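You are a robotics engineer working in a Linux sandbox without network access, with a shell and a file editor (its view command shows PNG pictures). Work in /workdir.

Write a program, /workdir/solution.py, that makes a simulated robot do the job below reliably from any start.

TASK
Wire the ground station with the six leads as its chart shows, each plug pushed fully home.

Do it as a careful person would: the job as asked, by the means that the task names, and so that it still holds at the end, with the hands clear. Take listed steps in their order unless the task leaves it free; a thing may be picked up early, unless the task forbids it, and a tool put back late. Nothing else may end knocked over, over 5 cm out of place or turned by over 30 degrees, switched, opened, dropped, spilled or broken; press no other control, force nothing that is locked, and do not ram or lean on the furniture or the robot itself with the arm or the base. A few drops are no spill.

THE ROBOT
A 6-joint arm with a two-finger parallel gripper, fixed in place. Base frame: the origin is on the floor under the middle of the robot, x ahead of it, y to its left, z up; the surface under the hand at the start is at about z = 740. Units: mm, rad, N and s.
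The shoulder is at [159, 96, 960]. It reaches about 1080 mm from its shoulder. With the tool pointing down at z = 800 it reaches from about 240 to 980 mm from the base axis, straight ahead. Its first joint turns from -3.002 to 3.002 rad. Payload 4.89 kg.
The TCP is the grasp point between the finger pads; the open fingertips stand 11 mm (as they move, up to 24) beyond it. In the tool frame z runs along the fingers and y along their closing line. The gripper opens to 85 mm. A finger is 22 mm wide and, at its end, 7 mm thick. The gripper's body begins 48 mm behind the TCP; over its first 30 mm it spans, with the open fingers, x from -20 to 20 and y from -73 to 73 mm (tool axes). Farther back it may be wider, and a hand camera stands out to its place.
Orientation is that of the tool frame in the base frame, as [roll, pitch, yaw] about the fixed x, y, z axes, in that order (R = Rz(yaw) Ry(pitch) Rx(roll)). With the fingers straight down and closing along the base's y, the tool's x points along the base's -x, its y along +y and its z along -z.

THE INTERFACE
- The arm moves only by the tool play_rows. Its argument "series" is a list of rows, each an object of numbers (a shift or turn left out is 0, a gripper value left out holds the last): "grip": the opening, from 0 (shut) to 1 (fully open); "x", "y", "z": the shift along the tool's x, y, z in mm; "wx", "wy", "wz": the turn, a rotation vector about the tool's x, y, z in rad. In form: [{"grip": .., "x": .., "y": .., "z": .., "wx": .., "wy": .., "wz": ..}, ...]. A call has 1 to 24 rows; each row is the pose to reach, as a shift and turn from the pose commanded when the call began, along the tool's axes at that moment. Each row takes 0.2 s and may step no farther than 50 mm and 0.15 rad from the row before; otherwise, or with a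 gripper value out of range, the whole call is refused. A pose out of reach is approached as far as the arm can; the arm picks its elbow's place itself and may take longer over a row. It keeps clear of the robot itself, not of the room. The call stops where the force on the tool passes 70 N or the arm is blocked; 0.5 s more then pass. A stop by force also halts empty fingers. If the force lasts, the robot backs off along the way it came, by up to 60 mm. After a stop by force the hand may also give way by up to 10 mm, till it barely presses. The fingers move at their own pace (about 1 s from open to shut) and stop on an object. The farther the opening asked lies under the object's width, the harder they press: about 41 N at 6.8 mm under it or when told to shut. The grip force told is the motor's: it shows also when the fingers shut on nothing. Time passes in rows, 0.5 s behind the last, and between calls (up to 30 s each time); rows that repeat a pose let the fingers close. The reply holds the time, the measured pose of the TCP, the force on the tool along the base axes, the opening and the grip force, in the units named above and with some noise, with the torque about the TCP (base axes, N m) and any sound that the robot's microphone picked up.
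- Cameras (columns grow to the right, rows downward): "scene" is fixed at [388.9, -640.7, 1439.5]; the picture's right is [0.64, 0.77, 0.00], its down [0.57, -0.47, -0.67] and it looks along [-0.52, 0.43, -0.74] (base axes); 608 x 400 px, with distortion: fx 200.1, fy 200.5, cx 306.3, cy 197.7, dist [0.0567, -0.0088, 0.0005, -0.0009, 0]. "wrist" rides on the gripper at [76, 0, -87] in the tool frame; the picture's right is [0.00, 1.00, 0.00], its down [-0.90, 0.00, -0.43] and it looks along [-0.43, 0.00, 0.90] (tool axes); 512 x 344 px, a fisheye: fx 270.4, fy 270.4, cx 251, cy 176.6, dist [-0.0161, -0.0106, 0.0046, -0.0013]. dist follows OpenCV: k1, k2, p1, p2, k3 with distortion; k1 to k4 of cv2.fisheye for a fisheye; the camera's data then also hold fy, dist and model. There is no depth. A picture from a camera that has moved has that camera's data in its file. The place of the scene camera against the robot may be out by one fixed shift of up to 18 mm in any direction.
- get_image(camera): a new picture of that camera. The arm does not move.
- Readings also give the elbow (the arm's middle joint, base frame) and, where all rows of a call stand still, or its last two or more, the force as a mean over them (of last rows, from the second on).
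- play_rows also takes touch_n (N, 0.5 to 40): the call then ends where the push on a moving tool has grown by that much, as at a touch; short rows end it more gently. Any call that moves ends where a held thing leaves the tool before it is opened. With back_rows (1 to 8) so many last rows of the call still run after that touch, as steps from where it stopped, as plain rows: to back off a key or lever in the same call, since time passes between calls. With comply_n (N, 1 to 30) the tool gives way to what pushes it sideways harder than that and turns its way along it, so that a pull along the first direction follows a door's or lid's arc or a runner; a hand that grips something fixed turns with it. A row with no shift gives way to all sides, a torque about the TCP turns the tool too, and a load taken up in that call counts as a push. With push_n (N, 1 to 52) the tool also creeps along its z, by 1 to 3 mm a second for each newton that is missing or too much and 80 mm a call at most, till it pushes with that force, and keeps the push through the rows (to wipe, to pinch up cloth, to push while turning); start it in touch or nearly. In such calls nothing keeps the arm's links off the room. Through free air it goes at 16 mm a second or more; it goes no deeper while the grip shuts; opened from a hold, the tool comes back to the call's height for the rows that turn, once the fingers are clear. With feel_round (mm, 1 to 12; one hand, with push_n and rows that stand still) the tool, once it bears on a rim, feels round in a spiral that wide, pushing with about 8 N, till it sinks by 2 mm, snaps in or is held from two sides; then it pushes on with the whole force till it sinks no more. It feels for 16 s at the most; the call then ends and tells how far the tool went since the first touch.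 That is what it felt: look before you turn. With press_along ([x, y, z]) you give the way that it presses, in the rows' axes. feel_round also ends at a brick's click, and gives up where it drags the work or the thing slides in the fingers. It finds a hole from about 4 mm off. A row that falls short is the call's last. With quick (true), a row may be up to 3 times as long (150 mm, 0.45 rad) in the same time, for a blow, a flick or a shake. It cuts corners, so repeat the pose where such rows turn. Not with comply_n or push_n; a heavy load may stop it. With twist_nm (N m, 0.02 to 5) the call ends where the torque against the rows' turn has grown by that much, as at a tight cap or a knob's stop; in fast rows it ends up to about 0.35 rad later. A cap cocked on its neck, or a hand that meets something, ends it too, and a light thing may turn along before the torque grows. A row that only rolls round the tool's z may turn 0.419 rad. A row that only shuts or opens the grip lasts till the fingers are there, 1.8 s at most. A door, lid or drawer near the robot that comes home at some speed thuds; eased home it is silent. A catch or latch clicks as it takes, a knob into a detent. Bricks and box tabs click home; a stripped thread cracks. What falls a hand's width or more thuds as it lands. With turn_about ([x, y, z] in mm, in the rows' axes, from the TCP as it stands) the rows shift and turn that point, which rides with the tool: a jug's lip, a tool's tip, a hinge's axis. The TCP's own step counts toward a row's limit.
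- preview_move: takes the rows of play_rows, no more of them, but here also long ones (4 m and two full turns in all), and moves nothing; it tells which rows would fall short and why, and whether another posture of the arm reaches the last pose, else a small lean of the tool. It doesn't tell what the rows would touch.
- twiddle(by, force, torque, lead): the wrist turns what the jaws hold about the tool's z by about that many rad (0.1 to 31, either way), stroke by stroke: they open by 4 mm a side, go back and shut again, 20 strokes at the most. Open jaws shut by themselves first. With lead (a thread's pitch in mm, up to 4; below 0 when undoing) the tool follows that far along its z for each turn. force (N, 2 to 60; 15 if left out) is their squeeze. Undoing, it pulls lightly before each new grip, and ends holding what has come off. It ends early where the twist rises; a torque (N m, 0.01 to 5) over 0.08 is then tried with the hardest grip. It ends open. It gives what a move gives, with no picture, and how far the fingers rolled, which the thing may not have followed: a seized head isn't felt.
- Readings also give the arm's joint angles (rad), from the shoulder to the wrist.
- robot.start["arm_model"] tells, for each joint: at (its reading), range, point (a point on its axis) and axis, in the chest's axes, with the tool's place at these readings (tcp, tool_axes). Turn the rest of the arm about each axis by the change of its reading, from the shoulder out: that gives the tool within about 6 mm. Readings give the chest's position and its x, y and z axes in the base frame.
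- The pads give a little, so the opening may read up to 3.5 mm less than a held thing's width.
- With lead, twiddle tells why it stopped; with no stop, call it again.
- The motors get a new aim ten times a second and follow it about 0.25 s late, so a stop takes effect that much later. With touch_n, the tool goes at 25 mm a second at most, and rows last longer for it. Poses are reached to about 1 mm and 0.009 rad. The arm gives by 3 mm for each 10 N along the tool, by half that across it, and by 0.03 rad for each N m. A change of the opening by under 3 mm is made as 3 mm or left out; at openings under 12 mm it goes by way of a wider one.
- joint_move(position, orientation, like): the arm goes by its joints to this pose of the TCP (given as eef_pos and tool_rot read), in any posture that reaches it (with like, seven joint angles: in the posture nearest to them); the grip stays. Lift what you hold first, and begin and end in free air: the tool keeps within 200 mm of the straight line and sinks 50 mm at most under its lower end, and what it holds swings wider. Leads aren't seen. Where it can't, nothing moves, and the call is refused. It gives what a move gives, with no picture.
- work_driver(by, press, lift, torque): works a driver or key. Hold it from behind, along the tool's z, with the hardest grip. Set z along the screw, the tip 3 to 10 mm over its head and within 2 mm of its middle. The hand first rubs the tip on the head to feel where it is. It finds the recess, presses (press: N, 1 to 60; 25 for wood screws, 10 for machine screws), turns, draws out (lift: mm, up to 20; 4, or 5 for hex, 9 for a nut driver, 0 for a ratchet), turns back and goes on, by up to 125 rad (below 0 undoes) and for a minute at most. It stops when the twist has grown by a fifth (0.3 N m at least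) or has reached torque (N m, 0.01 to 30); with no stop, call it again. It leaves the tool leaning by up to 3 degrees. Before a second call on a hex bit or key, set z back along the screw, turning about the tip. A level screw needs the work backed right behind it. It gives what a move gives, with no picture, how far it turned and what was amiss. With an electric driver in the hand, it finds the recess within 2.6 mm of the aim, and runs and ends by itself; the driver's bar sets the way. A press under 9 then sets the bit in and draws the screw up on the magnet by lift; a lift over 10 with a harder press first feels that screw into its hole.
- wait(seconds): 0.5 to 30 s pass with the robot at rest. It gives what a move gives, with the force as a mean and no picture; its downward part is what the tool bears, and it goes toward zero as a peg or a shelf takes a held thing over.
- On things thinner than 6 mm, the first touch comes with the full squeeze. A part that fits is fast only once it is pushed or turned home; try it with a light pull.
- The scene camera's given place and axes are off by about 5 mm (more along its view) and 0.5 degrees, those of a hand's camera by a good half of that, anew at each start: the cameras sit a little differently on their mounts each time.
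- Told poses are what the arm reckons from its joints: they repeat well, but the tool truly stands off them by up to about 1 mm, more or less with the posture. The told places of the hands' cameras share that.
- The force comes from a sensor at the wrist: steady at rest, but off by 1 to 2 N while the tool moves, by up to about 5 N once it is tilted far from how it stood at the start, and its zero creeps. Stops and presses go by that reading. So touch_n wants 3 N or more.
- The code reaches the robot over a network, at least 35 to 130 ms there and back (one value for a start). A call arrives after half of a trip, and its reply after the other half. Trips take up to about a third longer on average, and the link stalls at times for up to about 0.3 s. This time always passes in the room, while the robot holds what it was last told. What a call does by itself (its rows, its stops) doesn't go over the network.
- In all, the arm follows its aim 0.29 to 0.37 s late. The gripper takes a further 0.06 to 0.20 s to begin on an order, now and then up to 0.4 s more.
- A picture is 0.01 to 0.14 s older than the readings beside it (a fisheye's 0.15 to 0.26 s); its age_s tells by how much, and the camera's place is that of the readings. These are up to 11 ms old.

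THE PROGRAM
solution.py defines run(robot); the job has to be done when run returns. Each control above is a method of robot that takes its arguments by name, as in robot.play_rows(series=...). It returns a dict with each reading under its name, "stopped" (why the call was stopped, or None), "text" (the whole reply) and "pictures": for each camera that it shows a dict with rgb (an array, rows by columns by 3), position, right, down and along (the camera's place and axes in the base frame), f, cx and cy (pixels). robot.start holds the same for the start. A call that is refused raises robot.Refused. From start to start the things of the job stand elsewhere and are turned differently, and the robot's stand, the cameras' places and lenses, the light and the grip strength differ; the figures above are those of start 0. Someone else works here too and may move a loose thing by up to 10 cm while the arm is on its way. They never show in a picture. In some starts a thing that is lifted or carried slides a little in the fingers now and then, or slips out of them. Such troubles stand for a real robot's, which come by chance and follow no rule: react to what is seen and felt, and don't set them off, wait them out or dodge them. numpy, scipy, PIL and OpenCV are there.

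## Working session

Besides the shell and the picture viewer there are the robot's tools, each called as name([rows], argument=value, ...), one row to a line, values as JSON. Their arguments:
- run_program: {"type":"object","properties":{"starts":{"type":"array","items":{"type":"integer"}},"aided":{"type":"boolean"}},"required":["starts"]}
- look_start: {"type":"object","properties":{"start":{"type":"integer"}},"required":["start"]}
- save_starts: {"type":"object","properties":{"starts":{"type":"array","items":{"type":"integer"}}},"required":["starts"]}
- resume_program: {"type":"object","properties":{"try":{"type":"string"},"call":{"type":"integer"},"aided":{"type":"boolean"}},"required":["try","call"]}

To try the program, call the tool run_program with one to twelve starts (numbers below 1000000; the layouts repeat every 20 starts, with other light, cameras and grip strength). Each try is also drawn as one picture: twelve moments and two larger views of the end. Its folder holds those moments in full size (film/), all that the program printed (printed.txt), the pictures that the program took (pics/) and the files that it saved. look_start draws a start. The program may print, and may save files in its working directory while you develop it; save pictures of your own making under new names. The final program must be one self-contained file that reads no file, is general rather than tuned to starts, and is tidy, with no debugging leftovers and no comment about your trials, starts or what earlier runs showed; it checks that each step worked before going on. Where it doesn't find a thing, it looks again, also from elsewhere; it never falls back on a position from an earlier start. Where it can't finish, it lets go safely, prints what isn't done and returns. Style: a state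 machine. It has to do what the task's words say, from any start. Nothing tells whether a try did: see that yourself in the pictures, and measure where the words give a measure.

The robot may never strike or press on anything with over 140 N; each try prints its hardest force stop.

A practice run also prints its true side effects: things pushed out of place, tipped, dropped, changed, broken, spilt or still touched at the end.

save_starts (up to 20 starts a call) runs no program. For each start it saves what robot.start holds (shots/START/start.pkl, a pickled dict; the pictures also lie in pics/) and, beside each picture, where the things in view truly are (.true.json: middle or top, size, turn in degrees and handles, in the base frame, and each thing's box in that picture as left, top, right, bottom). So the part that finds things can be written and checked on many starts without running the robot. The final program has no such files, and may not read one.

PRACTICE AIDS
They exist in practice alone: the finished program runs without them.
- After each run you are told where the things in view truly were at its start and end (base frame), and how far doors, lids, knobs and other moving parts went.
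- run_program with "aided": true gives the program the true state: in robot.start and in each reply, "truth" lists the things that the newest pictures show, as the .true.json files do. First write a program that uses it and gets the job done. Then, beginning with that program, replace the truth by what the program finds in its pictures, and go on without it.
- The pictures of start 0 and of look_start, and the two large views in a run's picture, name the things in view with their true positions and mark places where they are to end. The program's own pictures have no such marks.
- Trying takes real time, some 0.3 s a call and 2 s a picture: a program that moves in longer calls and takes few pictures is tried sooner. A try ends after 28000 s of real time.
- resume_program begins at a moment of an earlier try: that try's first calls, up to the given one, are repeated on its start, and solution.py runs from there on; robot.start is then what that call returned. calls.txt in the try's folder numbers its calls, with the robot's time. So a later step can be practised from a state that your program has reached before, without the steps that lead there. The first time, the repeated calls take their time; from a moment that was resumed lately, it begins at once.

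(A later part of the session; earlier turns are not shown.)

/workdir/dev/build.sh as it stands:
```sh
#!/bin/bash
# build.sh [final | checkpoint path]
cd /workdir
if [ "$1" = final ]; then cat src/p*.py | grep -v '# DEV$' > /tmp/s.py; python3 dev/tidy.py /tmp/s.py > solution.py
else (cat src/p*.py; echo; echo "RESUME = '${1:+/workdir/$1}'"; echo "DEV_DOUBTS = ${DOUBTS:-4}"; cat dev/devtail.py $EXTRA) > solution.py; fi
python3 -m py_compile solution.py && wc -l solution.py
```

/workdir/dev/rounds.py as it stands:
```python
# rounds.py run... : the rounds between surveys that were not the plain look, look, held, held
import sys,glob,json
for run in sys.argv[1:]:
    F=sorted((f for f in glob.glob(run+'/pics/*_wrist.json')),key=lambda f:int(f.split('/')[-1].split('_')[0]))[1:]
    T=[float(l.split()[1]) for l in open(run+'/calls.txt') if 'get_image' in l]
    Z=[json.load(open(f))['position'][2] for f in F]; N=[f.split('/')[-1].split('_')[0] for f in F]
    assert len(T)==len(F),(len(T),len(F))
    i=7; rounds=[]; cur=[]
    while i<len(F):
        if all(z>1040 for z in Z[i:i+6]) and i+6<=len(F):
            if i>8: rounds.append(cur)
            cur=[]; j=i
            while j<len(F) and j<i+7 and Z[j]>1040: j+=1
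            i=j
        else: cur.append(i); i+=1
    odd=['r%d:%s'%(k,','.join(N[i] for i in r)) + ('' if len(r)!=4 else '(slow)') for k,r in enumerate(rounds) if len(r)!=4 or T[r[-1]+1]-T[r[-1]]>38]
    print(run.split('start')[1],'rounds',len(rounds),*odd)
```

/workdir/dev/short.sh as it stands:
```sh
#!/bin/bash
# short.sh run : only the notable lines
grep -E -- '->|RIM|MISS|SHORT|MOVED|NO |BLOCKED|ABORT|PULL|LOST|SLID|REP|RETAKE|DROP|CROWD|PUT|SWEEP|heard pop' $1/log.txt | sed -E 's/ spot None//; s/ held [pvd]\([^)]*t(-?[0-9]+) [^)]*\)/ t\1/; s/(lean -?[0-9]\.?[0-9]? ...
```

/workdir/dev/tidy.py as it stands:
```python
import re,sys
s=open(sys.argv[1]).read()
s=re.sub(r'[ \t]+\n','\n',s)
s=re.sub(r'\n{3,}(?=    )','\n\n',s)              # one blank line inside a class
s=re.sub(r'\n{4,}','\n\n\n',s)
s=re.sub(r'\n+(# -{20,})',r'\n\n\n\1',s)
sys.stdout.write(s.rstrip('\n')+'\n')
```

```bash
cd /workdir && cut -c1-210 runs/045_start306/printed.txt | head -50; DOUBTS=6 dev/build.sh runs/043_start306/c1009.pkl
```

```text
All six leads are plugged in.
1733 solution.py
```

resume_program(try="043_start306", call=1009)

```text
start 306: the program ran to its end; ended at 2335 s after 570 calls; force stops 0; side effects: none; picture: runs/046_start306/film.png
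truly, at the start (base frame, mm): power lead middle [630.0, -160.0, 743.0]; power plug middle [730.0, -218.0, 746.0], turned 49.0 degrees; power plug middle [702.0, -251.0, 746.0], turned 49.0 degrees; power lead middle [412.0, -429.0, 743.0]; power plug middle [527.0, -446.0, 746.0], turned 71.0 degrees; power plug middle [513.0, -488.0, 746.0], turned 70.0 degrees; power lead middle [388.0, -448.0, 745.0]; power plug middle [474.0, -525.0, 746.0], turned 40.0 degrees; power plug middle [439.0, -552.0, 746.0], turned 38.0 degrees; video lead middle [505.0, -278.0, 744.0]; video plug middle [597.0, -353.0, 746.0], turned 41.0 degrees; video plug middle [562.0, -380.0, 746.0], turned 39.0 degrees; video lead middle [274.0, -476.0, 743.0]; video plug middle [364.0, -553.0, 746.0], turned 39.0 degrees; video plug middle [330.0, -580.0, 746.0], turned 39.0 degrees; data lead middle [519.0, -216.0, 743.0]
truly, at the end (base frame, mm): power lead middle [617.0, -585.0, 834.0]; power plug middle [603.0, -503.0, 797.0], turned -44.0 degrees; power plug middle [537.0, -570.0, 797.0], turned -134.0 degrees; power lead middle [650.0, -448.0, 841.0]; power plug middle [562.0, -546.0, 797.0], turned -45.0 degrees; power plug middle [748.0, -359.0, 797.0], turned 45.0 degrees; power lead middle [532.0, -647.0, 827.0]; power plug middle [513.0, -594.0, 797.0], turned 45.0 degrees; power plug middle [433.0, -675.0, 797.0], turned -136.0 degrees; video lead middle [742.0, -463.0, 855.0]; video plug middle [652.0, -456.0, 794.0], turned -134.0 degrees; video plug middle [722.0, -385.0, 795.0], turned -135.0 degrees; video lead middle [583.0, -602.0, 848.0]; video plug middle [628.0, -479.0, 795.0], turned -135.0 degrees; data lead middle [770.0, -400.0, 859.0]; data plug middle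 [799.0, -308.0, 797.0], turned -135.0 degrees
All six leads are plugged in.
```

```bash
cd /workdir && ls runs/045_start306 | head -40 | tr '\n' ' '; cat dev/sum.sh; for r in 045 046; do echo; echo == $r; cat runs/${r}_start306/log* 2>/dev/null | cut -c1-190 | head -70; done
```

```text
c0528.pkl c0586.pkl c0628.pkl c0681.pkl c0742.pkl c0799.pkl calls.txt film film.png log.txt pics printed.txt solution.py v001_survey.pkl v002_near.pkl v003_held.pkl v004_held.pkl v005_survey.pkl v006_near.pkl v007_survey.pkl v008_near.pkl v009_held.pkl v010_held.pkl v011_survey.pkl v012_near.pkl v013_held.pkl v014_held.pkl v015_survey.pkl v016_near.pkl v017_held.pkl v018_held.pkl v019_survey.pkl #!/bin/bash
for d in "$@"; do echo "== ${d##*start}:" $(dev/short.sh $d 100 | grep -v -- 'RIM' | sed -E 's/-> ([A-Z]+ [A-Z0-9]+) .*spot.*/RESTAGE \1/; s/.*BLOCKED.*dropped.*/-> /' | grep -v -- '-> ' | tr '\n' ';') "rims" $(grep -c RIM $d/log.txt); done

== 045
814 [call 528]
830 survey 1 n 7 scene 1
830   seats 0.9 0.3 0.4 -0.7 -0.9 -0.3 0.5 -0.9 / 0
830 -> POWER 9V pS(-110.0 -419.6 18.2 h32 t-3 r4 m0.83) spot None held p(-3.0 -0.0 25.5 h-0 t-36 r0 m0.00) w 12.0 28.0 cost 0.3 lean 0 [-135. -296.    6.]
858   near 2 8 pS(-110.0 -419.4 18.3 h33 t-3 r8 m0.86) [0.  0.2 0.1]
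866   down False [ 0.6 -1.2 -1.1] [0.4 0.2 0.2]
869   shut 12.0 [ 0.6 -1.2 -1. ] [0.4 0.2 0.3]
871    held 3 12.0 slide 0.5
892   carried [-180. -336.  560.] 12.0 [ 2. -1.  0.] scene 2
892    held 4 12.0 slide -0.75
902      heard snap [ -22. -337.   68.]
905   push 9.9/3 8.2/3 7.3/6 6.1/8 4.9/12 4.4/15 0.2/13S 0.2/17 0.2/23 [ 0.8 -0.9] [-0.  -0.7]
906   eased 0.2 [ 2.6 -2.2  1.5]
910 [call 586]
932 survey 5 n 7 scene 3
932   seats 1.3 -0.3 0.2 -0.7 -0.9 -0.1 -0.2 0.5 -1.6 / 0
932   ends p(-99.6 -287.3 6.0 h170 t-0 r0 m0.85) 0.9 off [35.  9.  0.]
932 -> RECEIVER 9V p(-99.6 -287.3 6.0 h170 t-0 r0 m0.85) spot p(-180.0 -276.0 6.0 h158 t-0 r0 m0.00) held p(0.7 0.0 21.2 h-0 t-10 r0 m0.00) w 12.0 28.0 cost 8.0 lean None None
952   near 6 9 p(-100.1 -287.0 6.0 h170 t-0 r0 m0.86) [-0.5  0.3  0. ]
959   down False [-1.2 -0.2  0.1] [ 0.2 -0.1 -0.3]
962   shut 12.0 [-1.5 -0.2  0.2] [ 0.2 -0.3 -0.2]
972 [call 628]
990 survey 7 n 7 scene 4
990   seats 2.5 -0.4 -0.3 -0.7 -0.6 -0.8 -0.7 -0.7 -0.5 / 0
990   ends p(-175.4 -269.1 6.0 h161 t-0 r0 m0.86) 0.2 off [5. 7. 0.]
990 -> RECEIVER 9V p(-175.4 -269.1 6.0 h161 t-0 r0 m0.86) spot None held p(-2.2 0.0 24.4 h-0 t-36 r0 m0.00) w 12.0 28.0 cost 0.3 lean 0 None
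1006   near 8 8 p(-176.3 -268.7 6.0 h161 t-0 r0 m0.91) [-0.9  0.4  0. ]
1012   down False [-2.2  0.7 -0.3] [ 0.4  0.6 -0.2]
1015   shut 12.0 [-2.2  0.7 -0.3] [ 0.4  0.6 -0.2]
1016    held 9 12.0 slide 1.5
1023   carried [-76. -72. 105.] 12.0 [ 2.4 -1.7  0.2] scene 5
1023    held 10 12.0 slide -1.25
1033      heard snap [-20. -73.  69.]
1035   push 9.7/1 8.7/3 7.1/6 6.2/8 5.4/11 4.6/15 0.3/11S 0.3/16 0.3/21 [ 0.5 -1.1] [ 0.6 -0.3]
1037   eased 0.3 [ 1.8 -1.4  1.1]
1041 [call 681]
1064 survey 11 n 7 scene 6
1064   seats 1.1 -0.5 -0.0 -0.7 -1.1 -2.3 -0.1 -0.4 0.6 -0.9 / 0
1064 -> MONITOR IN v(-137.2 -480.4 6.0 h-7 t-0 r0 m0.88) spot None held v(-2.2 -0.0 24.4 h0 t-36 r0 m0.00) w 12.0 28.0 cost 0.0 lean 0 [-135. -436.    6.]
1090   near 12 7 v(-136.6 -480.1 6.0 h-6 t-0 r0 m0.93) [0.6 0.2 0. ]
1097   down False [ 1.3 -1.7  0.7] [-0.2  0.1  0.4]
1100   shut 12.0 [ 1.2 -1.7  0.8] [-0.2  0.1  0.5]
1101    held 13 12.0 slide 1.25
1124   carried [-180. -476.  560.] 12.0 [ 2.3 -1.6 -0.1] scene 7
1124    held 14 12.0 slide -0.5
1134      heard snap [ -21. -477.   70.]
1138   push 14.3/-1 12.6/1 10.9/3 7.3/2 6.5/6 6.0/8 4.9/12 0.7/9S 0.6/13 0.5/19 0.4/23 [ 0.2 -1.3] [-0.8  1.5]
1139   eased 0.5 [ 1.8 -1.3  1.9]
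1144 [call 742]
1165 survey 15 n 7 scene 8
1165   seats 1.2 -0.5 -0.0 -1.4 -0.3 -2.3 0.1 -0.1 0.9 -0.2 -1.2 / 0
1165   ends v(-125.0 -413.0 6.0 h172 t-0 r0 m0.86) 0.6 off [10. 23.  0.]
1165 -> RECORDER OUT v(-125.0 -413.0 6.0 h172 t-0 r0 m0.86) spot None held v(-1.4 -0.0 24.3 h0 t-32 r0 m0.00) w 12.0 28.0 cost 0.3 lean 0 None
1184   near 16 8 v(-125.9 -412.7 6.0 h172 t-0 r0 m0.93) [-0.9  0.3  0. ]
1191   down False [-1.5  0.7  0.3] [ 0.1 -0.3  0.3]
1194   shut 12.0 [-1.4  0.8  0.3] [ 0.1 -0.3  0.3]
1195    held 17 12.0 slide 1.75
1202   carried [ -77. -242.  109.] 12.0 [ 2.4 -1.2 -0.1] scene 9
1202    held 18 12.0 slide -2.0
1217      heard snap [ -21. -243.   68.]
1220   push 14.8/-1 13.4/2 11.2/4 10.0/7 7.4/7 7.4/11 7.3/17 6.9/20 rock 0.6/6S 0.6/12 0.5/18 0.5/22 [ 0.8 -1. ] [0.4 1.3]
1222   eased 0.5 [ 2.9 -1.6  0.6]
1226 [call 799]
1248 survey 19 n 7 scene 10
1248   seats 1.1 -0.6 -0.2 -1.7 -0.4 -1.3 -2.7 -0.9 -1.7 -1.5 -0.5 -1.6 / 0

== 046
1571 [call 1009]
1587 survey 1 n 7 scene 1
1587   seats 1.4 -0.4 0.3 -0.8 -0.8 -0.5 1.1 -1.3 / 0
1587 -> POWER 9V pS(-107.5 -366.6 21.7 h156 t20 r4 m0.89) spot None held p(-1.6 -0.0 23.6 h0 t-36 r0 m0.00) w 12.0 28.0 cost 0.0 lean 0 [-135. -296.    6.]
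1602   near 2 8 pS(-108.4 -366.2 21.8 h156 t18 r7 m0.92) [-0.9  0.5  0.1]
1608   down False [-1.1  0.8  1.1] [ 0.1 -0.3 -0.2]
1611   shut 12.0 [-1.1  0.8  1.2] [ 0.2 -0.3 -0.2]
1613    held 3 12.0 slide 2.0
1630   carried [-180. -336.  560.] 12.0 [ 2.6 -1.   0.6] scene 2
1630    held 4 12.0 slide -1.0
1637   push 9.9/0 9.5/5 8.8/9 8.0/11 [-0.7 -1.2] [-0.8 -1.5]
1638   eased 8.2 [ 2.6 -0.5  1.8]
1638 RIM 8.2
1645   push 9.2/0 8.5/3 7.9/5 7.3/10 [-0.9 -1.1] [-1.3 -0.1]
1647   eased 8.1 [ 2.1 -0.8  2.3]
1647 RIM 8.1
1654   push 9.7/1 9.5/4 9.3/8 9.4/14 [2.1 0.2] [-0.1  0.3]
1656   eased 9.4 [ 2.3 -0.7  1.6]
1656 RIM 9.4
1663   push 9.5/0 7.9/3 7.4/6 7.3/10 [-0.6 -1.2] [-1.6  0.8]
1664   eased 7.6 [ 2.4 -0.6  1.9]
1664 RIM 7.6
1678      heard snap [ -20. -337.   70.]
1681   push 9.8/-0 8.8/3 7.7/5 7.0/10 6.9/13 5.3/17 4.6/19 rock 0.4/11S 0.3/16 0.3/22 [-0.1 -1. ] [-0.8  1.6]
1682   eased 0.4 [2.4 0.4 1.2]
1686 [call 1093]
1708 survey 5 n 7 scene 3
1708   seats 1.2 0.1 0.7 -0.8 -0.7 0.6 0.4 0.5 -0.5 / 0
1708   ends p(25.6 -500.3 89.2 h-106 t-8 r-42 m0.61) 16.3 off [ 161. -204.   83.]
1708 NO PLAN RECEIVER 9V [] [p(25.6 -500.3 89.2 h-106 t-8 r-42 m0.61)]
1708 [call 1116]
1731 survey 6 n 7 scene 4
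1731   seats 1.7 0.0 -0.4 -1.0 -0.9 0.9 0.4 0.3 -0.8 / 0
1731   ends off None
1731 NO PLAN RECEIVER 9V [] []
1731 [call 1138]
1754 survey 7 n 7 scene 5
1754   seats 1.2 -0.5 -0.1 -1.2 -1.2 0.8 0.0 -0.1 -0.2 / 0
1754   ends p(22.2 -506.9 88.8 h-105 t7 r32 m0.66) 14.6 off [ 157. -211.   83.]
1754 NO PLAN RECEIVER 9V [] [p(22.2 -506.9 88.8 h-105 t7 r32 m0.66)]
1754 [call 1160]
1779 survey 8 n 7 scene 6
1779   seats 1.2 0.6 -0.5 -1.2 -0.8 0.9 -0.3 -0.9 0.3 / 0
1779 RETAKE POWER 9V
1800      heard pop [ -20. -337.   91.]
1802    held 9 12.0 slide 0.75
1819   carried [-180. -336.  560.] 12.0 [ 2.2 -1.   0.8] scene 7
1819    held 10 12.0 slide 0.0
1830      heard snap [ -20. -337.   71.]
1831   push 9.5/2 8.1/5 7.2/7 6.0/7 5.0/11 4.7/15 2.1/16 1.8/20S 1.3/25 [-0.3 -1.2] [ 0.6 -0.2]
1833   eased 1.7 [ 2.2 -2.6  3.9]
1833 SHORT 1.7
1835      heard pop [ -20. -337.   83.]
1835    held 11 12.0 slide -0.5
1853   SWEEP 12
1871      heard snap [ -20. -337.   71.]
1871   push 9.4/2 8.0/5 6.5/7 5.5/10 5.3/14 3.0/15 2.8/20 rock 2.7/19 2.3/24 rock 2.2/24S [-0.2 -1.1] [1.3 0.5]
1872   eased 2.8 [2.  0.1 2.5]
1872 SHORT 2.8
1874      heard pop [ -20. -337.   83.]
1874    held 13 12.0 slide 0.0
1892   SWEEP 14
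1902      heard snap [ -20. -337.   70.]
1904   push 10.0/1 8.7/4 7.8/6 6.0/8 5.4/12 5.0/14 0.6/12S 0.6/16 0.6/23 [-0.1 -1.4] [-1.5 -1.2]
1906   eased 0.6 [ 2.5 -0.8  1.8]
1910 [call 1260]
1932 survey 15 n 7 scene 8
1932   seats 1.4 0.4 0.8 -0.8 -1.0 -0.0 -0.8 0.5 -0.8 / 0
1932   ends p(-51.5 -320.5 17.9 h168 t43 r-7 m0.91) 2.2 off [ 83. -25.  12.]
1932 -> RECEIVER 9V p(-51.5 -320.5 17.9 h168 t43 r-7 m0.91) spot None held p(-1.6 0.0 23.6 h0 t-36 r-0 m0.00) w 12.0 28.0 cost 0.0 lean 0 None
```

```bash
cd /workdir && dev/build.sh final && python3 dev/lint.py && diff old/final_3.py solution.py; awk 'length>112' solution.py; cp solution.py old/final_4.py; rm -rf old/src_f4; cp -r src old/src_f4; md5sum solution.py
```

```text
1610 solution.py
undefined set()
[]
485a486
>     stacked: bool = False  # whether it lies right on top of another plug
596,597c597,598
<     def __init__(self, views, kind, place, beside=()):
<         self.kind, self.weights, parts = kind, [], []
---
>     def __init__(self, views, kind, place, beside=(), stacked=False):
>         self.kind, self.stacked, self.weights, parts = kind, stacked, [], []
619c620,621
<         return outline_gap(self.kind, pos, rot, self.origins[keep], self.rays[keep])
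---
>         places = [pos, pos - UP * THICKNESS[self.kind]] if self.stacked else [pos]
>         return np.min([outline_gap(self.kind, p, rot, self.origins[keep], self.rays[keep]) for p in places], 0)
645c647
<         return Plug(self.kind, pos, rot, self.match(pos, rot))
---
>         return Plug(self.kind, pos, rot, self.match(pos, rot), self.stacked)
697c699
<     plug = Plug(plug.kind, plug.pos - UP * SHADE[plug.kind], plug.rot, plug.match)
---
>     plug = replace(plug, pos=plug.pos - UP * SHADE[plug.kind])
704a707,717
> def as_stacked(views, plug):
>     """A plug that seems to hover lies on top of another one, if the outline of the two fits better."""
>     thickness = THICKNESS[plug.kind]
>     if not thickness - 2 < plug.pos[2] < 2 * thickness + 2:
>         return plug
>     outline = Outline(views, plug.kind, plug.pos, stacked=True)
>     upper = outline.fit(np.r_[plug.pos[:2], 1.5 * thickness], plug_axes(heading_of(plug.axis)), FLAT)
>     upper = settle(outline, outline.fit(upper.pos, upper.rot))
>     return upper if upper.match > max(0.7, plug.match + 0.03) and upper.pos[2] > 1.3 * thickness else plug
> 
> 
739c752
<         plug = settle(outline, outline.search(place))
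---
>         plug = as_stacked(views, settle(outline, outline.search(place)))
1000a1014
>         underneath = plug.pos[2] - THICKNESS[plug.kind] / 2 + 1 if plug.stacked else 0
1008c1022
<                 grasp = make_grasp(plug, slope, skew, roll, gap, ahead, floor)
---
>                 grasp = make_grasp(plug, slope, skew, roll, gap, ahead, max(floor, underneath))
1344c1358
<         outline = Outline(views, plug.kind, plug.pos, beside)
---
>         outline = Outline(views, plug.kind, plug.pos, beside, plug.stacked)
1350c1364
<         outline = Outline(views + self.views, plug.kind, now.pos, beside)
---
>         outline = Outline(views + self.views, plug.kind, now.pos, beside, plug.stacked)
bd11be0f9e840aed7b6d397b5ea3f8c9  solution.py
```

run_program(starts=[410,411,412,413,414,415,416,417,418,419,406,426])

```text
start 410: the program ran to its end; ended at 1019 s after 746 calls; force stops 0; side effects: none; picture: runs/047_start410/film.png
truly, at the start (base frame, mm): power lead middle [641.0, -134.0, 743.0]; power plug middle [719.0, -220.0, 746.0], turned 31.0 degrees; power plug middle [682.0, -243.0, 746.0], turned 31.0 degrees; power lead middle [350.0, -352.0, 744.0]; power plug middle [457.0, -398.0, 746.0], turned 57.0 degrees; power plug middle [432.0, -434.0, 746.0], turned 53.0 degrees; power lead middle [319.0, -359.0, 743.0]; power plug middle [387.0, -452.0, 746.0], turned 25.0 degrees; power plug middle [346.0, -473.0, 746.0], turned 24.0 degrees; video lead middle [471.0, -267.0, 743.0]; video plug middle [552.0, -353.0, 746.0], turned 32.0 degrees; video plug middle [514.0, -377.0, 746.0], turned 32.0 degrees; video lead middle [239.0, -536.0, 743.0]; video plug middle [330.0, -611.0, 746.0], turned 40.0 degrees; video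 plug middle [296.0, -639.0, 746.0], turned 40.0 degrees; data lead middle [525.0, -150.0, 742.0]
truly, at the end (base frame, mm): power lead middle [632.0, -429.0, 873.0]; power plug middle [712.0, -324.0, 797.0], turned -37.0 degrees; power plug middle [526.0, -511.0, 797.0], turned -135.0 degrees; power lead middle [575.0, -553.0, 815.0]; power plug middle [568.0, -468.0, 797.0], turned -45.0 degrees; power plug middle [502.0, -535.0, 797.0], turned -135.0 degrees; power lead middle [490.0, -623.0, 832.0]; power plug middle [478.0, -559.0, 797.0], turned -45.0 degrees; power plug middle [397.0, -639.0, 797.0], turned -135.0 degrees; video lead middle [703.0, -377.0, 824.0]; video plug middle [617.0, -420.0, 795.0], turned -135.0 degrees; video plug middle [687.0, -349.0, 795.0], turned -135.0 degrees; video lead middle [504.0, -545.0, 819.0]; video plug middle [427.0, -610.0, 795.0], turned -135.0 degrees; video plug middle [592.0, -444.0, 794.0], turned 135.0 degrees; data lead middle [717.0, -381.0, 821.0]
All six leads are plugged in.

start 411: the program ran to its end; ended at 1001 s after 702 calls; force stops 0; side effects: none; picture: runs/047_start411/film.png
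truly, at the start (base frame, mm): power lead middle [623.0, -151.0, 743.0]; power plug middle [730.0, -197.0, 746.0], turned 59.0 degrees; power plug middle [704.0, -232.0, 746.0], turned 54.0 degrees; power lead middle [362.0, -367.0, 743.0]; power plug middle [471.0, -405.0, 746.0], turned 63.0 degrees; power plug middle [454.0, -434.0, 746.0], turned 62.0 degrees; power lead middle [349.0, -341.0, 745.0]; power plug middle [391.0, -448.0, 746.0], turned 6.0 degrees; power plug middle [349.0, -458.0, 746.0], turned 13.0 degrees; video lead middle [445.0, -337.0, 744.0]; video plug middle [565.0, -348.0, 746.0], turned 76.0 degrees; video plug middle [548.0, -386.0, 746.0], turned 73.0 degrees; video lead middle [183.0, -489.0, 743.0]; video plug middle [301.0, -499.0, 746.0], turned 74.0 degrees; video plug middle [289.0, -542.0, 746.0], turned 74.0 degrees; data lead middle [550.0, -192.0, 742.0]
truly, at the end (base frame, mm): power lead middle [620.0, -416.0, 869.0]; power plug middle [713.0, -324.0, 797.0], turned 46.0 degrees; power plug middle [526.0, -511.0, 797.0], turned -135.0 degrees; power lead middle [576.0, -552.0, 812.0]; power plug middle [568.0, -468.0, 797.0], turned 45.0 degrees; power plug middle [502.0, -535.0, 797.0], turned -135.0 degrees; power lead middle [483.0, -646.0, 845.0]; power plug middle [478.0, -559.0, 797.0], turned -45.0 degrees; power plug middle [397.0, -639.0, 797.0], turned -136.0 degrees; video lead middle [692.0, -395.0, 825.0]; video plug middle [616.0, -420.0, 795.0], turned 134.0 degrees; video plug middle [687.0, -349.0, 795.0], turned -135.0 degrees; video lead middle [534.0, -550.0, 872.0]; video plug middle [592.0, -444.0, 795.0], turned 44.0 degrees; video plug middle [427.0, -610.0, 794.0], turned -135.0 degrees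; data lead middle [716.0, -380.0, 822.0]
All six leads are plugged in.

start 412: the program ran to its end; ended at 1085 s after 720 calls; force stops 0; side effects: none; picture: runs/047_start412/film.png
truly, at the start (base frame, mm): power lead middle [544.0, -136.0, 743.0]; power plug middle [650.0, -185.0, 746.0], turned 54.0 degrees; power plug middle [624.0, -221.0, 746.0], turned 54.0 degrees; power lead middle [280.0, -361.0, 743.0]; power plug middle [394.0, -377.0, 746.0], turned 71.0 degrees; power plug middle [380.0, -419.0, 746.0], turned 71.0 degrees; power lead middle [245.0, -432.0, 743.0]; power plug middle [357.0, -464.0, 746.0], turned 63.0 degrees; power plug middle [336.0, -503.0, 746.0], turned 63.0 degrees; video lead middle [407.0, -235.0, 745.0]; video plug middle [473.0, -333.0, 746.0], turned 23.0 degrees; video plug middle [432.0, -350.0, 746.0], turned 25.0 degrees; video lead middle [175.0, -511.0, 743.0]; video plug middle [284.0, -557.0, 746.0], turned 56.0 degrees; video plug middle [259.0, -594.0, 746.0], turned 56.0 degrees; data lead middle [454.0, -260.0, 743.0]
truly, at the end (base frame, mm): power lead middle [563.0, -434.0, 868.0]; power plug middle [642.0, -324.0, 797.0], turned 44.0 degrees; power plug middle [455.0, -511.0, 797.0], turned -135.0 degrees; power lead middle [509.0, -550.0, 815.0]; power plug middle [498.0, -468.0, 797.0], turned 44.0 degrees; power plug middle [431.0, -535.0, 797.0], turned -135.0 degrees; power lead middle [416.0, -621.0, 820.0]; power plug middle [407.0, -559.0, 797.0], turned -45.0 degrees; power plug middle [327.0, -639.0, 797.0], turned -135.0 degrees; video lead middle [627.0, -385.0, 825.0]; video plug middle [546.0, -420.0, 795.0], turned -134.0 degrees; video plug middle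 [616.0, -349.0, 795.0], turned -135.0 degrees; video lead middle [478.0, -567.0, 846.0]; video plug middle [356.0, -609.0, 795.0], turned -134.0 degrees; video plug middle [522.0, -444.0, 795.0], turned -135.0 degrees; data lead middle [647.0, -382.0, 827.0]
All six leads are plugged in.

start 413: the program ran to its end; ended at 1049 s after 727 calls; force stops 0; side effects: none; picture: runs/047_start413/film.png
truly, at the start (base frame, mm): power lead middle [572.0, -222.0, 743.0]; power plug middle [688.0, -222.0, 746.0], turned 79.0 degrees; power plug middle [680.0, -265.0, 746.0], turned 79.0 degrees; power lead middle [477.0, -397.0, 743.0]; power plug middle [576.0, -457.0, 746.0], turned 48.0 degrees; power plug middle [546.0, -490.0, 746.0], turned 48.0 degrees; power lead middle [395.0, -477.0, 743.0]; power plug middle [490.0, -542.0, 746.0], turned 45.0 degrees; power plug middle [459.0, -573.0, 746.0], turned 45.0 degrees; video lead middle [544.0, -343.0, 743.0]; video plug middle [646.0, -402.0, 746.0], turned 49.0 degrees; video plug middle [617.0, -435.0, 746.0], turned 49.0 degrees; video lead middle [298.0, -509.0, 743.0]; video plug middle [392.0, -580.0, 746.0], turned 42.0 degrees; video plug middle [359.0, -610.0, 746.0], turned 42.0 degrees; data lead middle [496.0, -270.0, 742.0]
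truly, at the end (base frame, mm): power lead middle [718.0, -521.0, 852.0]; power plug middle [783.0, -394.0, 797.0], turned 45.0 degrees; power plug middle [597.0, -581.0, 797.0], turned -135.0 degrees; power lead middle [648.0, -618.0, 807.0]; power plug middle [639.0, -539.0, 797.0], turned 45.0 degrees; power plug middle [573.0, -605.0, 797.0], turned -136.0 degrees; power lead middle [556.0, -691.0, 816.0]; power plug middle [549.0, -629.0, 797.0], turned -45.0 degrees; power plug middle [468.0, -710.0, 797.0], turned -135.0 degrees; video lead middle [777.0, -460.0, 817.0]; video plug middle [758.0, -420.0, 795.0], turned 44.0 degrees; video plug middle [687.0, -491.0, 795.0], turned -135.0 degrees; video lead middle [611.0, -639.0, 834.0]; video plug middle [498.0, -680.0, 795.0], turned -135.0 degrees; video plug middle [663.0, -515.0, 795.0], turned 135.0 degrees; data lead middle [790.0, -450.0, 830.0]
All six leads are plugged in.

start 414: the program ran to its end; ended at 1163 s after 778 calls; force stops 0; side effects: none; picture: runs/047_start414/film.png
truly, at the start (base frame, mm): power lead middle [444.0, -124.0, 743.0]; power plug middle [551.0, -169.0, 746.0], turned 56.0 degrees; power plug middle [526.0, -206.0, 746.0], turned 56.0 degrees; power lead middle [274.0, -334.0, 745.0]; power plug middle [341.0, -421.0, 746.0], turned 21.0 degrees; power plug middle [306.0, -450.0, 746.0], turned 26.0 degrees; power lead middle [180.0, -413.0, 743.0]; power plug middle [267.0, -489.0, 746.0], turned 38.0 degrees; power plug middle [233.0, -516.0, 746.0], turned 38.0 degrees; video lead middle [290.0, -300.0, 743.0]; video plug middle [407.0, -319.0, 746.0], turned 69.0 degrees; video plug middle [392.0, -360.0, 746.0], turned 70.0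 degrees; video lead middle [117.0, -480.0, 743.0]; video plug middle [171.0, -585.0, 746.0], turned 16.0 degrees; video plug middle [129.0, -598.0, 746.0], turned 16.0 degrees; data lead middle [389.0, -190.0, 742.0]
truly, at the end (base frame, mm): power lead middle [485.0, -426.0, 869.0]; power plug middle [571.0, -324.0, 797.0], turned 45.0 degrees; power plug middle [385.0, -511.0, 797.0], turned -135.0 degrees; power lead middle [439.0, -551.0, 818.0]; power plug middle [427.0, -468.0, 797.0], turned 15.0 degrees; power plug middle [361.0, -535.0, 797.0], turned -135.0 degrees; power lead middle [343.0, -645.0, 847.0]; power plug middle [337.0, -559.0, 797.0], turned -44.0 degrees; power plug middle [256.0, -639.0, 797.0], turned -135.0 degrees; video lead middle [373.0, -548.0, 837.0]; video plug middle [451.0, -444.0, 795.0], turned -136.0 degrees; video plug middle [285.0, -609.0, 795.0], turned 45.0 degrees; video lead middle [561.0, -414.0, 812.0]; video plug middle [475.0, -420.0, 795.0], turned -135.0 degrees; video plug middle [546.0, -349.0, 795.0], turned 136.0 degrees; data lead middle [575.0, -385.0, 825.0]
All six leads are plugged in.

start 415: the program ran to its end; ended at 1469 s after 988 calls; force stops 0; side effects: none; picture: runs/047_start415/film.png
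truly, at the start (base frame, mm): power lead middle [450.0, -179.0, 742.0]; power plug middle [538.0, -255.0, 746.0], turned 38.0 degrees; power plug middle [503.0, -282.0, 746.0], turned 38.0 degrees; power lead middle [254.0, -401.0, 742.0]; power plug middle [360.0, -448.0, 746.0], turned 55.0 degrees; power plug middle [334.0, -484.0, 746.0], turned 55.0 degrees; power lead middle [255.0, -505.0, 743.0]; power plug middle [352.0, -569.0, 746.0], turned 46.0 degrees; power plug middle [322.0, -600.0, 746.0], turned 46.0 degrees; video lead middle [364.0, -403.0, 743.0]; video plug middle [474.0, -447.0, 746.0], turned 57.0 degrees; video plug middle [450.0, -484.0, 746.0], turned 57.0 degrees; video lead middle [162.0, -522.0, 743.0]; video plug middle [229.0, -620.0, 746.0], turned 24.0 degrees; video plug middle [188.0, -637.0, 746.0], turned 24.0 degrees; data lead middle [434.0, -297.0, 742.0]
truly, at the end (base frame, mm): power lead middle [514.0, -534.0, 820.0]; power plug middle [421.0, -617.0, 797.0], turned -135.0 degrees; power plug middle [607.0, -430.0, 797.0], turned 46.0 degrees; power lead middle [482.0, -629.0, 824.0]; power plug middle [462.0, -574.0, 797.0], turned 45.0 degrees; power plug middle [396.0, -641.0, 797.0], turned -135.0 degrees; power lead middle [376.0, -721.0, 817.0]; power plug middle [372.0, -665.0, 797.0], turned -45.0 degrees; power plug middle [292.0, -746.0, 797.0], turned -135.0 degrees; video lead middle [584.0, -522.0, 807.0]; video plug middle [581.0, -455.0, 794.0], turned -45.0 degrees; video plug middle [511.0, -526.0, 795.0], turned -134.0 degrees; video lead middle [442.0, -672.0, 849.0]; video plug middle [321.0, -716.0, 795.0], turned -135.0 degrees; video plug middle [486.0, -550.0, 794.0], turned -135.0 degrees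; data lead middle [609.0, -486.0, 818.0]
All six leads are plugged in.

start 416: the program ran to its end; ended at 1090 s after 737 calls; force stops 0; side effects: none; picture: runs/047_start416/film.png
truly, at the start (base frame, mm): power lead middle [559.0, -60.0, 742.0]; power plug middle [639.0, -145.0, 746.0], turned 32.0 degrees; power plug middle [601.0, -168.0, 746.0], turned 32.0 degrees; power lead middle [412.0, -375.0, 743.0]; power plug middle [512.0, -435.0, 746.0], turned 48.0 degrees; power plug middle [482.0, -468.0, 746.0], turned 48.0 degrees; power lead middle [259.0, -434.0, 743.0]; power plug middle [374.0, -446.0, 746.0], turned 73.0 degrees; power plug middle [361.0, -488.0, 746.0], turned 73.0 degrees; video lead middle [501.0, -270.0, 743.0]; video plug middle [589.0, -348.0, 746.0], turned 38.0 degrees; video plug middle [555.0, -375.0, 746.0], turned 38.0 degrees; video lead middle [258.0, -525.0, 743.0]; video plug middle [349.0, -600.0, 746.0], turned 40.0 degrees; video plug middle [315.0, -628.0, 746.0], turned 40.0 degrees; data lead middle [526.0, -193.0, 742.0]
truly, at the end (base frame, mm): power lead middle [609.0, -410.0, 814.0]; power plug middle [712.0, -324.0, 797.0], turned -135.0 degrees; power plug middle [526.0, -511.0, 797.0], turned -135.0 degrees; power lead middle [587.0, -548.0, 819.0]; power plug middle [568.0, -468.0, 797.0], turned 45.0 degrees; power plug middle [503.0, -535.0, 797.0], turned -135.0 degrees; power lead middle [487.0, -621.0, 819.0]; power plug middle [478.0, -559.0, 797.0], turned -45.0 degrees; power plug middle [398.0, -640.0, 797.0], turned -135.0 degrees; video lead middle [700.0, -376.0, 851.0]; video plug middle [617.0, -420.0, 795.0], turned -135.0 degrees; video plug middle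 [687.0, -349.0, 795.0], turned -135.0 degrees; video lead middle [516.0, -549.0, 834.0]; video plug middle [427.0, -610.0, 795.0], turned -135.0 degrees; video plug middle [592.0, -444.0, 795.0], turned -136.0 degrees; data lead middle [711.0, -381.0, 818.0]
All six leads are plugged in.

start 417: the program ran to its end; ended at 1134 s after 806 calls; force stops 0; side effects: none; picture: runs/047_start417/film.png
truly, at the start (base frame, mm): power lead middle [539.0, -219.0, 742.0]; power plug middle [622.0, -299.0, 746.0], turned 35.0 degrees; power plug middle [586.0, -324.0, 746.0], turned 35.0 degrees; power lead middle [369.0, -482.0, 743.0]; power plug middle [466.0, -546.0, 746.0], turned 45.0 degrees; power plug middle [435.0, -578.0, 746.0], turned 45.0 degrees; power lead middle [262.0, -574.0, 743.0]; power plug middle [372.0, -613.0, 746.0], turned 60.0 degrees; power plug middle [349.0, -651.0, 746.0], turned 60.0 degrees; video lead middle [496.0, -371.0, 743.0]; video plug middle [546.0, -482.0, 746.0], turned 14.0 degrees; video plug middle [500.0, -485.0, 746.0], turned 16.0 degrees; video lead middle [270.0, -638.0, 743.0]; video plug middle [339.0, -734.0, 746.0], turned 25.0 degrees; video plug middle [299.0, -753.0, 746.0], turned 25.0 degrees; data lead middle [534.0, -350.0, 743.0]
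truly, at the end (base frame, mm): power lead middle [626.0, -562.0, 845.0]; power plug middle [713.0, -465.0, 797.0], turned -45.0 degrees; power plug middle [526.0, -652.0, 797.0], turned -135.0 degrees; power lead middle [573.0, -694.0, 811.0]; power plug middle [568.0, -610.0, 797.0], turned -45.0 degrees; power plug middle [502.0, -676.0, 797.0], turned -135.0 degrees; power lead middle [486.0, -762.0, 817.0]; power plug middle [478.0, -700.0, 797.0], turned -45.0 degrees; power plug middle [398.0, -781.0, 797.0], turned -135.0 degrees; video lead middle [690.0, -528.0, 836.0]; video plug middle [687.0, -491.0, 795.0], turned -45.0 degrees; video plug middle [617.0, -562.0, 795.0], turned 45.0 degrees; video lead middle [548.0, -707.0, 850.0]; video plug middle [427.0, -751.0, 794.0], turned -135.0 degrees; video plug middle [592.0, -585.0, 795.0], turned -135.0 degrees; data lead middle [719.0, -520.0, 820.0]
All six leads are plugged in.

start 418: the program ran to its end; ended at 1027 s after 749 calls; force stops 0; side effects: none; picture: runs/047_start418/film.png
truly, at the start (base frame, mm): power lead middle [476.0, -165.0, 743.0]; power plug middle [592.0, -172.0, 746.0], turned 75.0 degrees; power plug middle [581.0, -214.0, 746.0], turned 75.0 degrees; power lead middle [309.0, -367.0, 743.0]; power plug middle [410.0, -414.0, 746.0], turned 63.0 degrees; power plug middle [390.0, -454.0, 746.0], turned 63.0 degrees; power lead middle [202.0, -389.0, 743.0]; power plug middle [315.0, -413.0, 746.0], turned 68.0 degrees; power plug middle [299.0, -453.0, 746.0], turned 66.0 degrees; video lead middle [377.0, -322.0, 743.0]; video plug middle [486.0, -370.0, 746.0], turned 55.0 degrees; video plug middle [461.0, -406.0, 746.0], turned 55.0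 degrees; video lead middle [150.0, -384.0, 744.0]; video plug middle [217.0, -480.0, 746.0], turned 28.0 degrees; video plug middle [177.0, -499.0, 746.0], turned 24.0 degrees; data lead middle [408.0, -261.0, 742.0]
truly, at the end (base frame, mm): power lead middle [563.0, -433.0, 868.0]; power plug middle [642.0, -324.0, 797.0], turned 45.0 degrees; power plug middle [456.0, -511.0, 797.0], turned -135.0 degrees; power lead middle [505.0, -547.0, 804.0]; power plug middle [498.0, -468.0, 797.0], turned 45.0 degrees; power plug middle [431.0, -535.0, 797.0], turned -134.0 degrees; power lead middle [420.0, -625.0, 834.0]; power plug middle [408.0, -559.0, 797.0], turned -45.0 degrees; power plug middle [327.0, -639.0, 797.0], turned -135.0 degrees; video lead middle [628.0, -383.0, 822.0]; video plug middle [546.0, -420.0, 795.0], turned -135.0 degrees; video plug middle [616.0, -349.0, 795.0], turned -135.0 degrees; video lead middle [460.0, -563.0, 838.0]; video plug middle [356.0, -610.0, 795.0], turned -135.0 degrees; video plug middle [522.0, -444.0, 795.0], turned 45.0 degrees; data lead middle [646.0, -380.0, 818.0]
All six leads are plugged in.

start 419: the program ran to its end; ended at 1140 s after 797 calls; force stops 0; side effects: none; picture: runs/047_start419/film.png
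truly, at the start (base frame, mm): power lead middle [644.0, -102.0, 742.0]; power plug middle [684.0, -210.0, 746.0], turned 9.0 degrees; power plug middle [641.0, -217.0, 746.0], turned 9.0 degrees; power lead middle [393.0, -372.0, 743.0]; power plug middle [502.0, -410.0, 746.0], turned 60.0 degrees; power plug middle [480.0, -448.0, 746.0], turned 60.0 degrees; power lead middle [358.0, -444.0, 743.0]; power plug middle [449.0, -515.0, 746.0], turned 41.0 degrees; power plug middle [416.0, -544.0, 746.0], turned 41.0 degrees; video lead middle [564.0, -278.0, 746.0]; video plug middle [600.0, -389.0, 746.0], turned 7.0 degrees; video plug middle [556.0, -395.0, 746.0], turned 7.0 degrees; video lead middle [332.0, -527.0, 743.0]; video plug middle [403.0, -621.0, 746.0], turned 26.0 degrees; video plug middle [363.0, -641.0, 746.0], turned 26.0 degrees; data lead middle [476.0, -260.0, 742.0]
truly, at the end (base frame, mm): power lead middle [679.0, -477.0, 867.0]; power plug middle [748.0, -359.0, 797.0], turned 45.0 degrees; power plug middle [561.0, -546.0, 797.0], turned -134.0 degrees; power lead middle [611.0, -587.0, 815.0]; power plug middle [604.0, -503.0, 797.0], turned -44.0 degrees; power plug middle [537.0, -570.0, 797.0], turned -135.0 degrees; power lead middle [536.0, -643.0, 849.0]; power plug middle [433.0, -675.0, 797.0], turned -135.0 degrees; power plug middle [513.0, -594.0, 797.0], turned -135.0 degrees; video lead middle [563.0, -600.0, 869.0]; video plug middle [628.0, -479.0, 795.0], turned 46.0 degrees; video plug middle [462.0, -645.0, 795.0], turned 45.0 degrees; video lead middle [733.0, -416.0, 826.0]; video plug middle [652.0, -456.0, 795.0], turned -134.0 degrees; video plug middle [723.0, -385.0, 795.0], turned 135.0 degrees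; data lead middle [752.0, -389.0, 830.0]
All six leads are plugged in.

start 406: the program ran to its end; ended at 1230 s after 865 calls; force stops 0; side effects: none; picture: runs/047_start406/film.png
truly, at the start (base frame, mm): power lead middle [630.0, -160.0, 743.0]; power plug middle [730.0, -218.0, 746.0], turned 49.0 degrees; power plug middle [702.0, -251.0, 746.0], turned 49.0 degrees; power lead middle [412.0, -429.0, 743.0]; power plug middle [527.0, -446.0, 746.0], turned 71.0 degrees; power plug middle [513.0, -488.0, 746.0], turned 70.0 degrees; power lead middle [388.0, -448.0, 745.0]; power plug middle [474.0, -525.0, 746.0], turned 40.0 degrees; power plug middle [439.0, -552.0, 746.0], turned 38.0 degrees; video lead middle [505.0, -278.0, 744.0]; video plug middle [597.0, -353.0, 746.0], turned 41.0 degrees; video plug middle [563.0, -380.0, 746.0], turned 39.0 degrees; video lead middle [274.0, -476.0, 743.0]; video plug middle [364.0, -553.0, 746.0], turned 39.0 degrees; video plug middle [330.0, -580.0, 746.0], turned 39.0 degrees; data lead middle [519.0, -216.0, 743.0]
truly, at the end (base frame, mm): power lead middle [625.0, -579.0, 841.0]; power plug middle [603.0, -503.0, 797.0], turned 44.0 degrees; power plug middle [537.0, -570.0, 797.0], turned -134.0 degrees; power lead middle [646.0, -458.0, 819.0]; power plug middle [748.0, -359.0, 797.0], turned -45.0 degrees; power plug middle [562.0, -546.0, 797.0], turned 45.0 degrees; power lead middle [533.0, -648.0, 825.0]; power plug middle [514.0, -594.0, 797.0], turned 46.0 degrees; power plug middle [433.0, -675.0, 797.0], turned -135.0 degrees; video lead middle [740.0, -412.0, 825.0]; video plug middle [652.0, -456.0, 795.0], turned -135.0 degrees; video plug middle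 [722.0, -384.0, 795.0], turned -135.0 degrees; video lead middle [542.0, -585.0, 834.0]; video plug middle [462.0, -645.0, 794.0], turned -135.0 degrees; video plug middle [628.0, -479.0, 795.0], turned 44.0 degrees; data lead middle [755.0, -417.0, 830.0]
All six leads are plugged in.

start 426: the program ran to its end; ended at 1266 s after 894 calls; force stops 0; side effects: none; picture: runs/047_start426/film.png
truly, at the start (base frame, mm): power lead middle [630.0, -160.0, 743.0]; power plug middle [730.0, -218.0, 746.0], turned 49.0 degrees; power plug middle [702.0, -251.0, 746.0], turned 49.0 degrees; power lead middle [412.0, -429.0, 743.0]; power plug middle [527.0, -446.0, 746.0], turned 71.0 degrees; power plug middle [513.0, -488.0, 746.0], turned 70.0 degrees; power lead middle [388.0, -448.0, 745.0]; power plug middle [474.0, -525.0, 746.0], turned 40.0 degrees; power plug middle [439.0, -552.0, 746.0], turned 38.0 degrees; video lead middle [505.0, -278.0, 744.0]; video plug middle [597.0, -353.0, 746.0], turned 41.0 degrees; video plug middle [562.0, -380.0, 746.0], turned 39.0 degrees; video lead middle [274.0, -476.0, 743.0]; video plug middle [364.0, -553.0, 746.0], turned 39.0 degrees; video plug middle [330.0, -580.0, 746.0], turned 39.0 degrees; data lead middle [519.0, -216.0, 743.0]
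truly, at the end (base frame, mm): power lead middle [619.0, -582.0, 819.0]; power plug middle [604.0, -504.0, 797.0], turned 46.0 degrees; power plug middle [537.0, -570.0, 797.0], turned -136.0 degrees; power lead middle [680.0, -480.0, 864.0]; power plug middle [561.0, -546.0, 797.0], turned 135.0 degrees; power plug middle [748.0, -359.0, 797.0], turned -136.0 degrees; power lead middle [521.0, -684.0, 859.0]; power plug middle [433.0, -675.0, 797.0], turned -135.0 degrees; power plug middle [514.0, -594.0, 797.0], turned 170.0 degrees; video lead middle [740.0, -411.0, 824.0]; video plug middle [652.0, -456.0, 794.0], turned -134.0 degrees; video plug middle [722.0, -384.0, 795.0], turned -135.0 degrees; video lead middle [541.0, -593.0, 843.0]; video plug middle [462.0, -645.0, 795.0], turned -135.0 degrees; video plug middle [628.0, -479.0, 795.0], turned 135.0 degrees; data lead middle [752.0, -415.0, 821.0]
All six leads are plugged in.
```

```bash
cd /workdir && python3 dev/rounds.py runs/047_* && python3 dev/endcheck.py runs/047_*
```

```text
406 rounds 16 r5:363,366 r7:455,458,465,471(slow) r9:586,589 r10:621,624 r11:655,658
410 rounds 12 r9:590,593,600,604(slow)
411 rounds 12
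412 rounds 12 r0:062,065,073,081(slow)
413 rounds 12 r6:422,425,431,439(slow)
414 rounds 13 r10:671,674
415 rounds 14 r0:061,064,072,080(slow) r8:556,559,565,572(slow) r9:693,696,703 r10:734,738,744,750(slow)
416 rounds 12 r0:062,065,073,081(slow) r7:497,500,506,510(slow)
417 rounds 13 r0:060,063,071,079(slow) r6:467,470,476,482(slow) r10:710,713
418 rounds 12
419 rounds 14 r2:186,189,195,204(slow) r10:661,664 r11:700,704
426 rounds 17 r5: r6: r7:420,423 r8:466,472 r12:686,689
```

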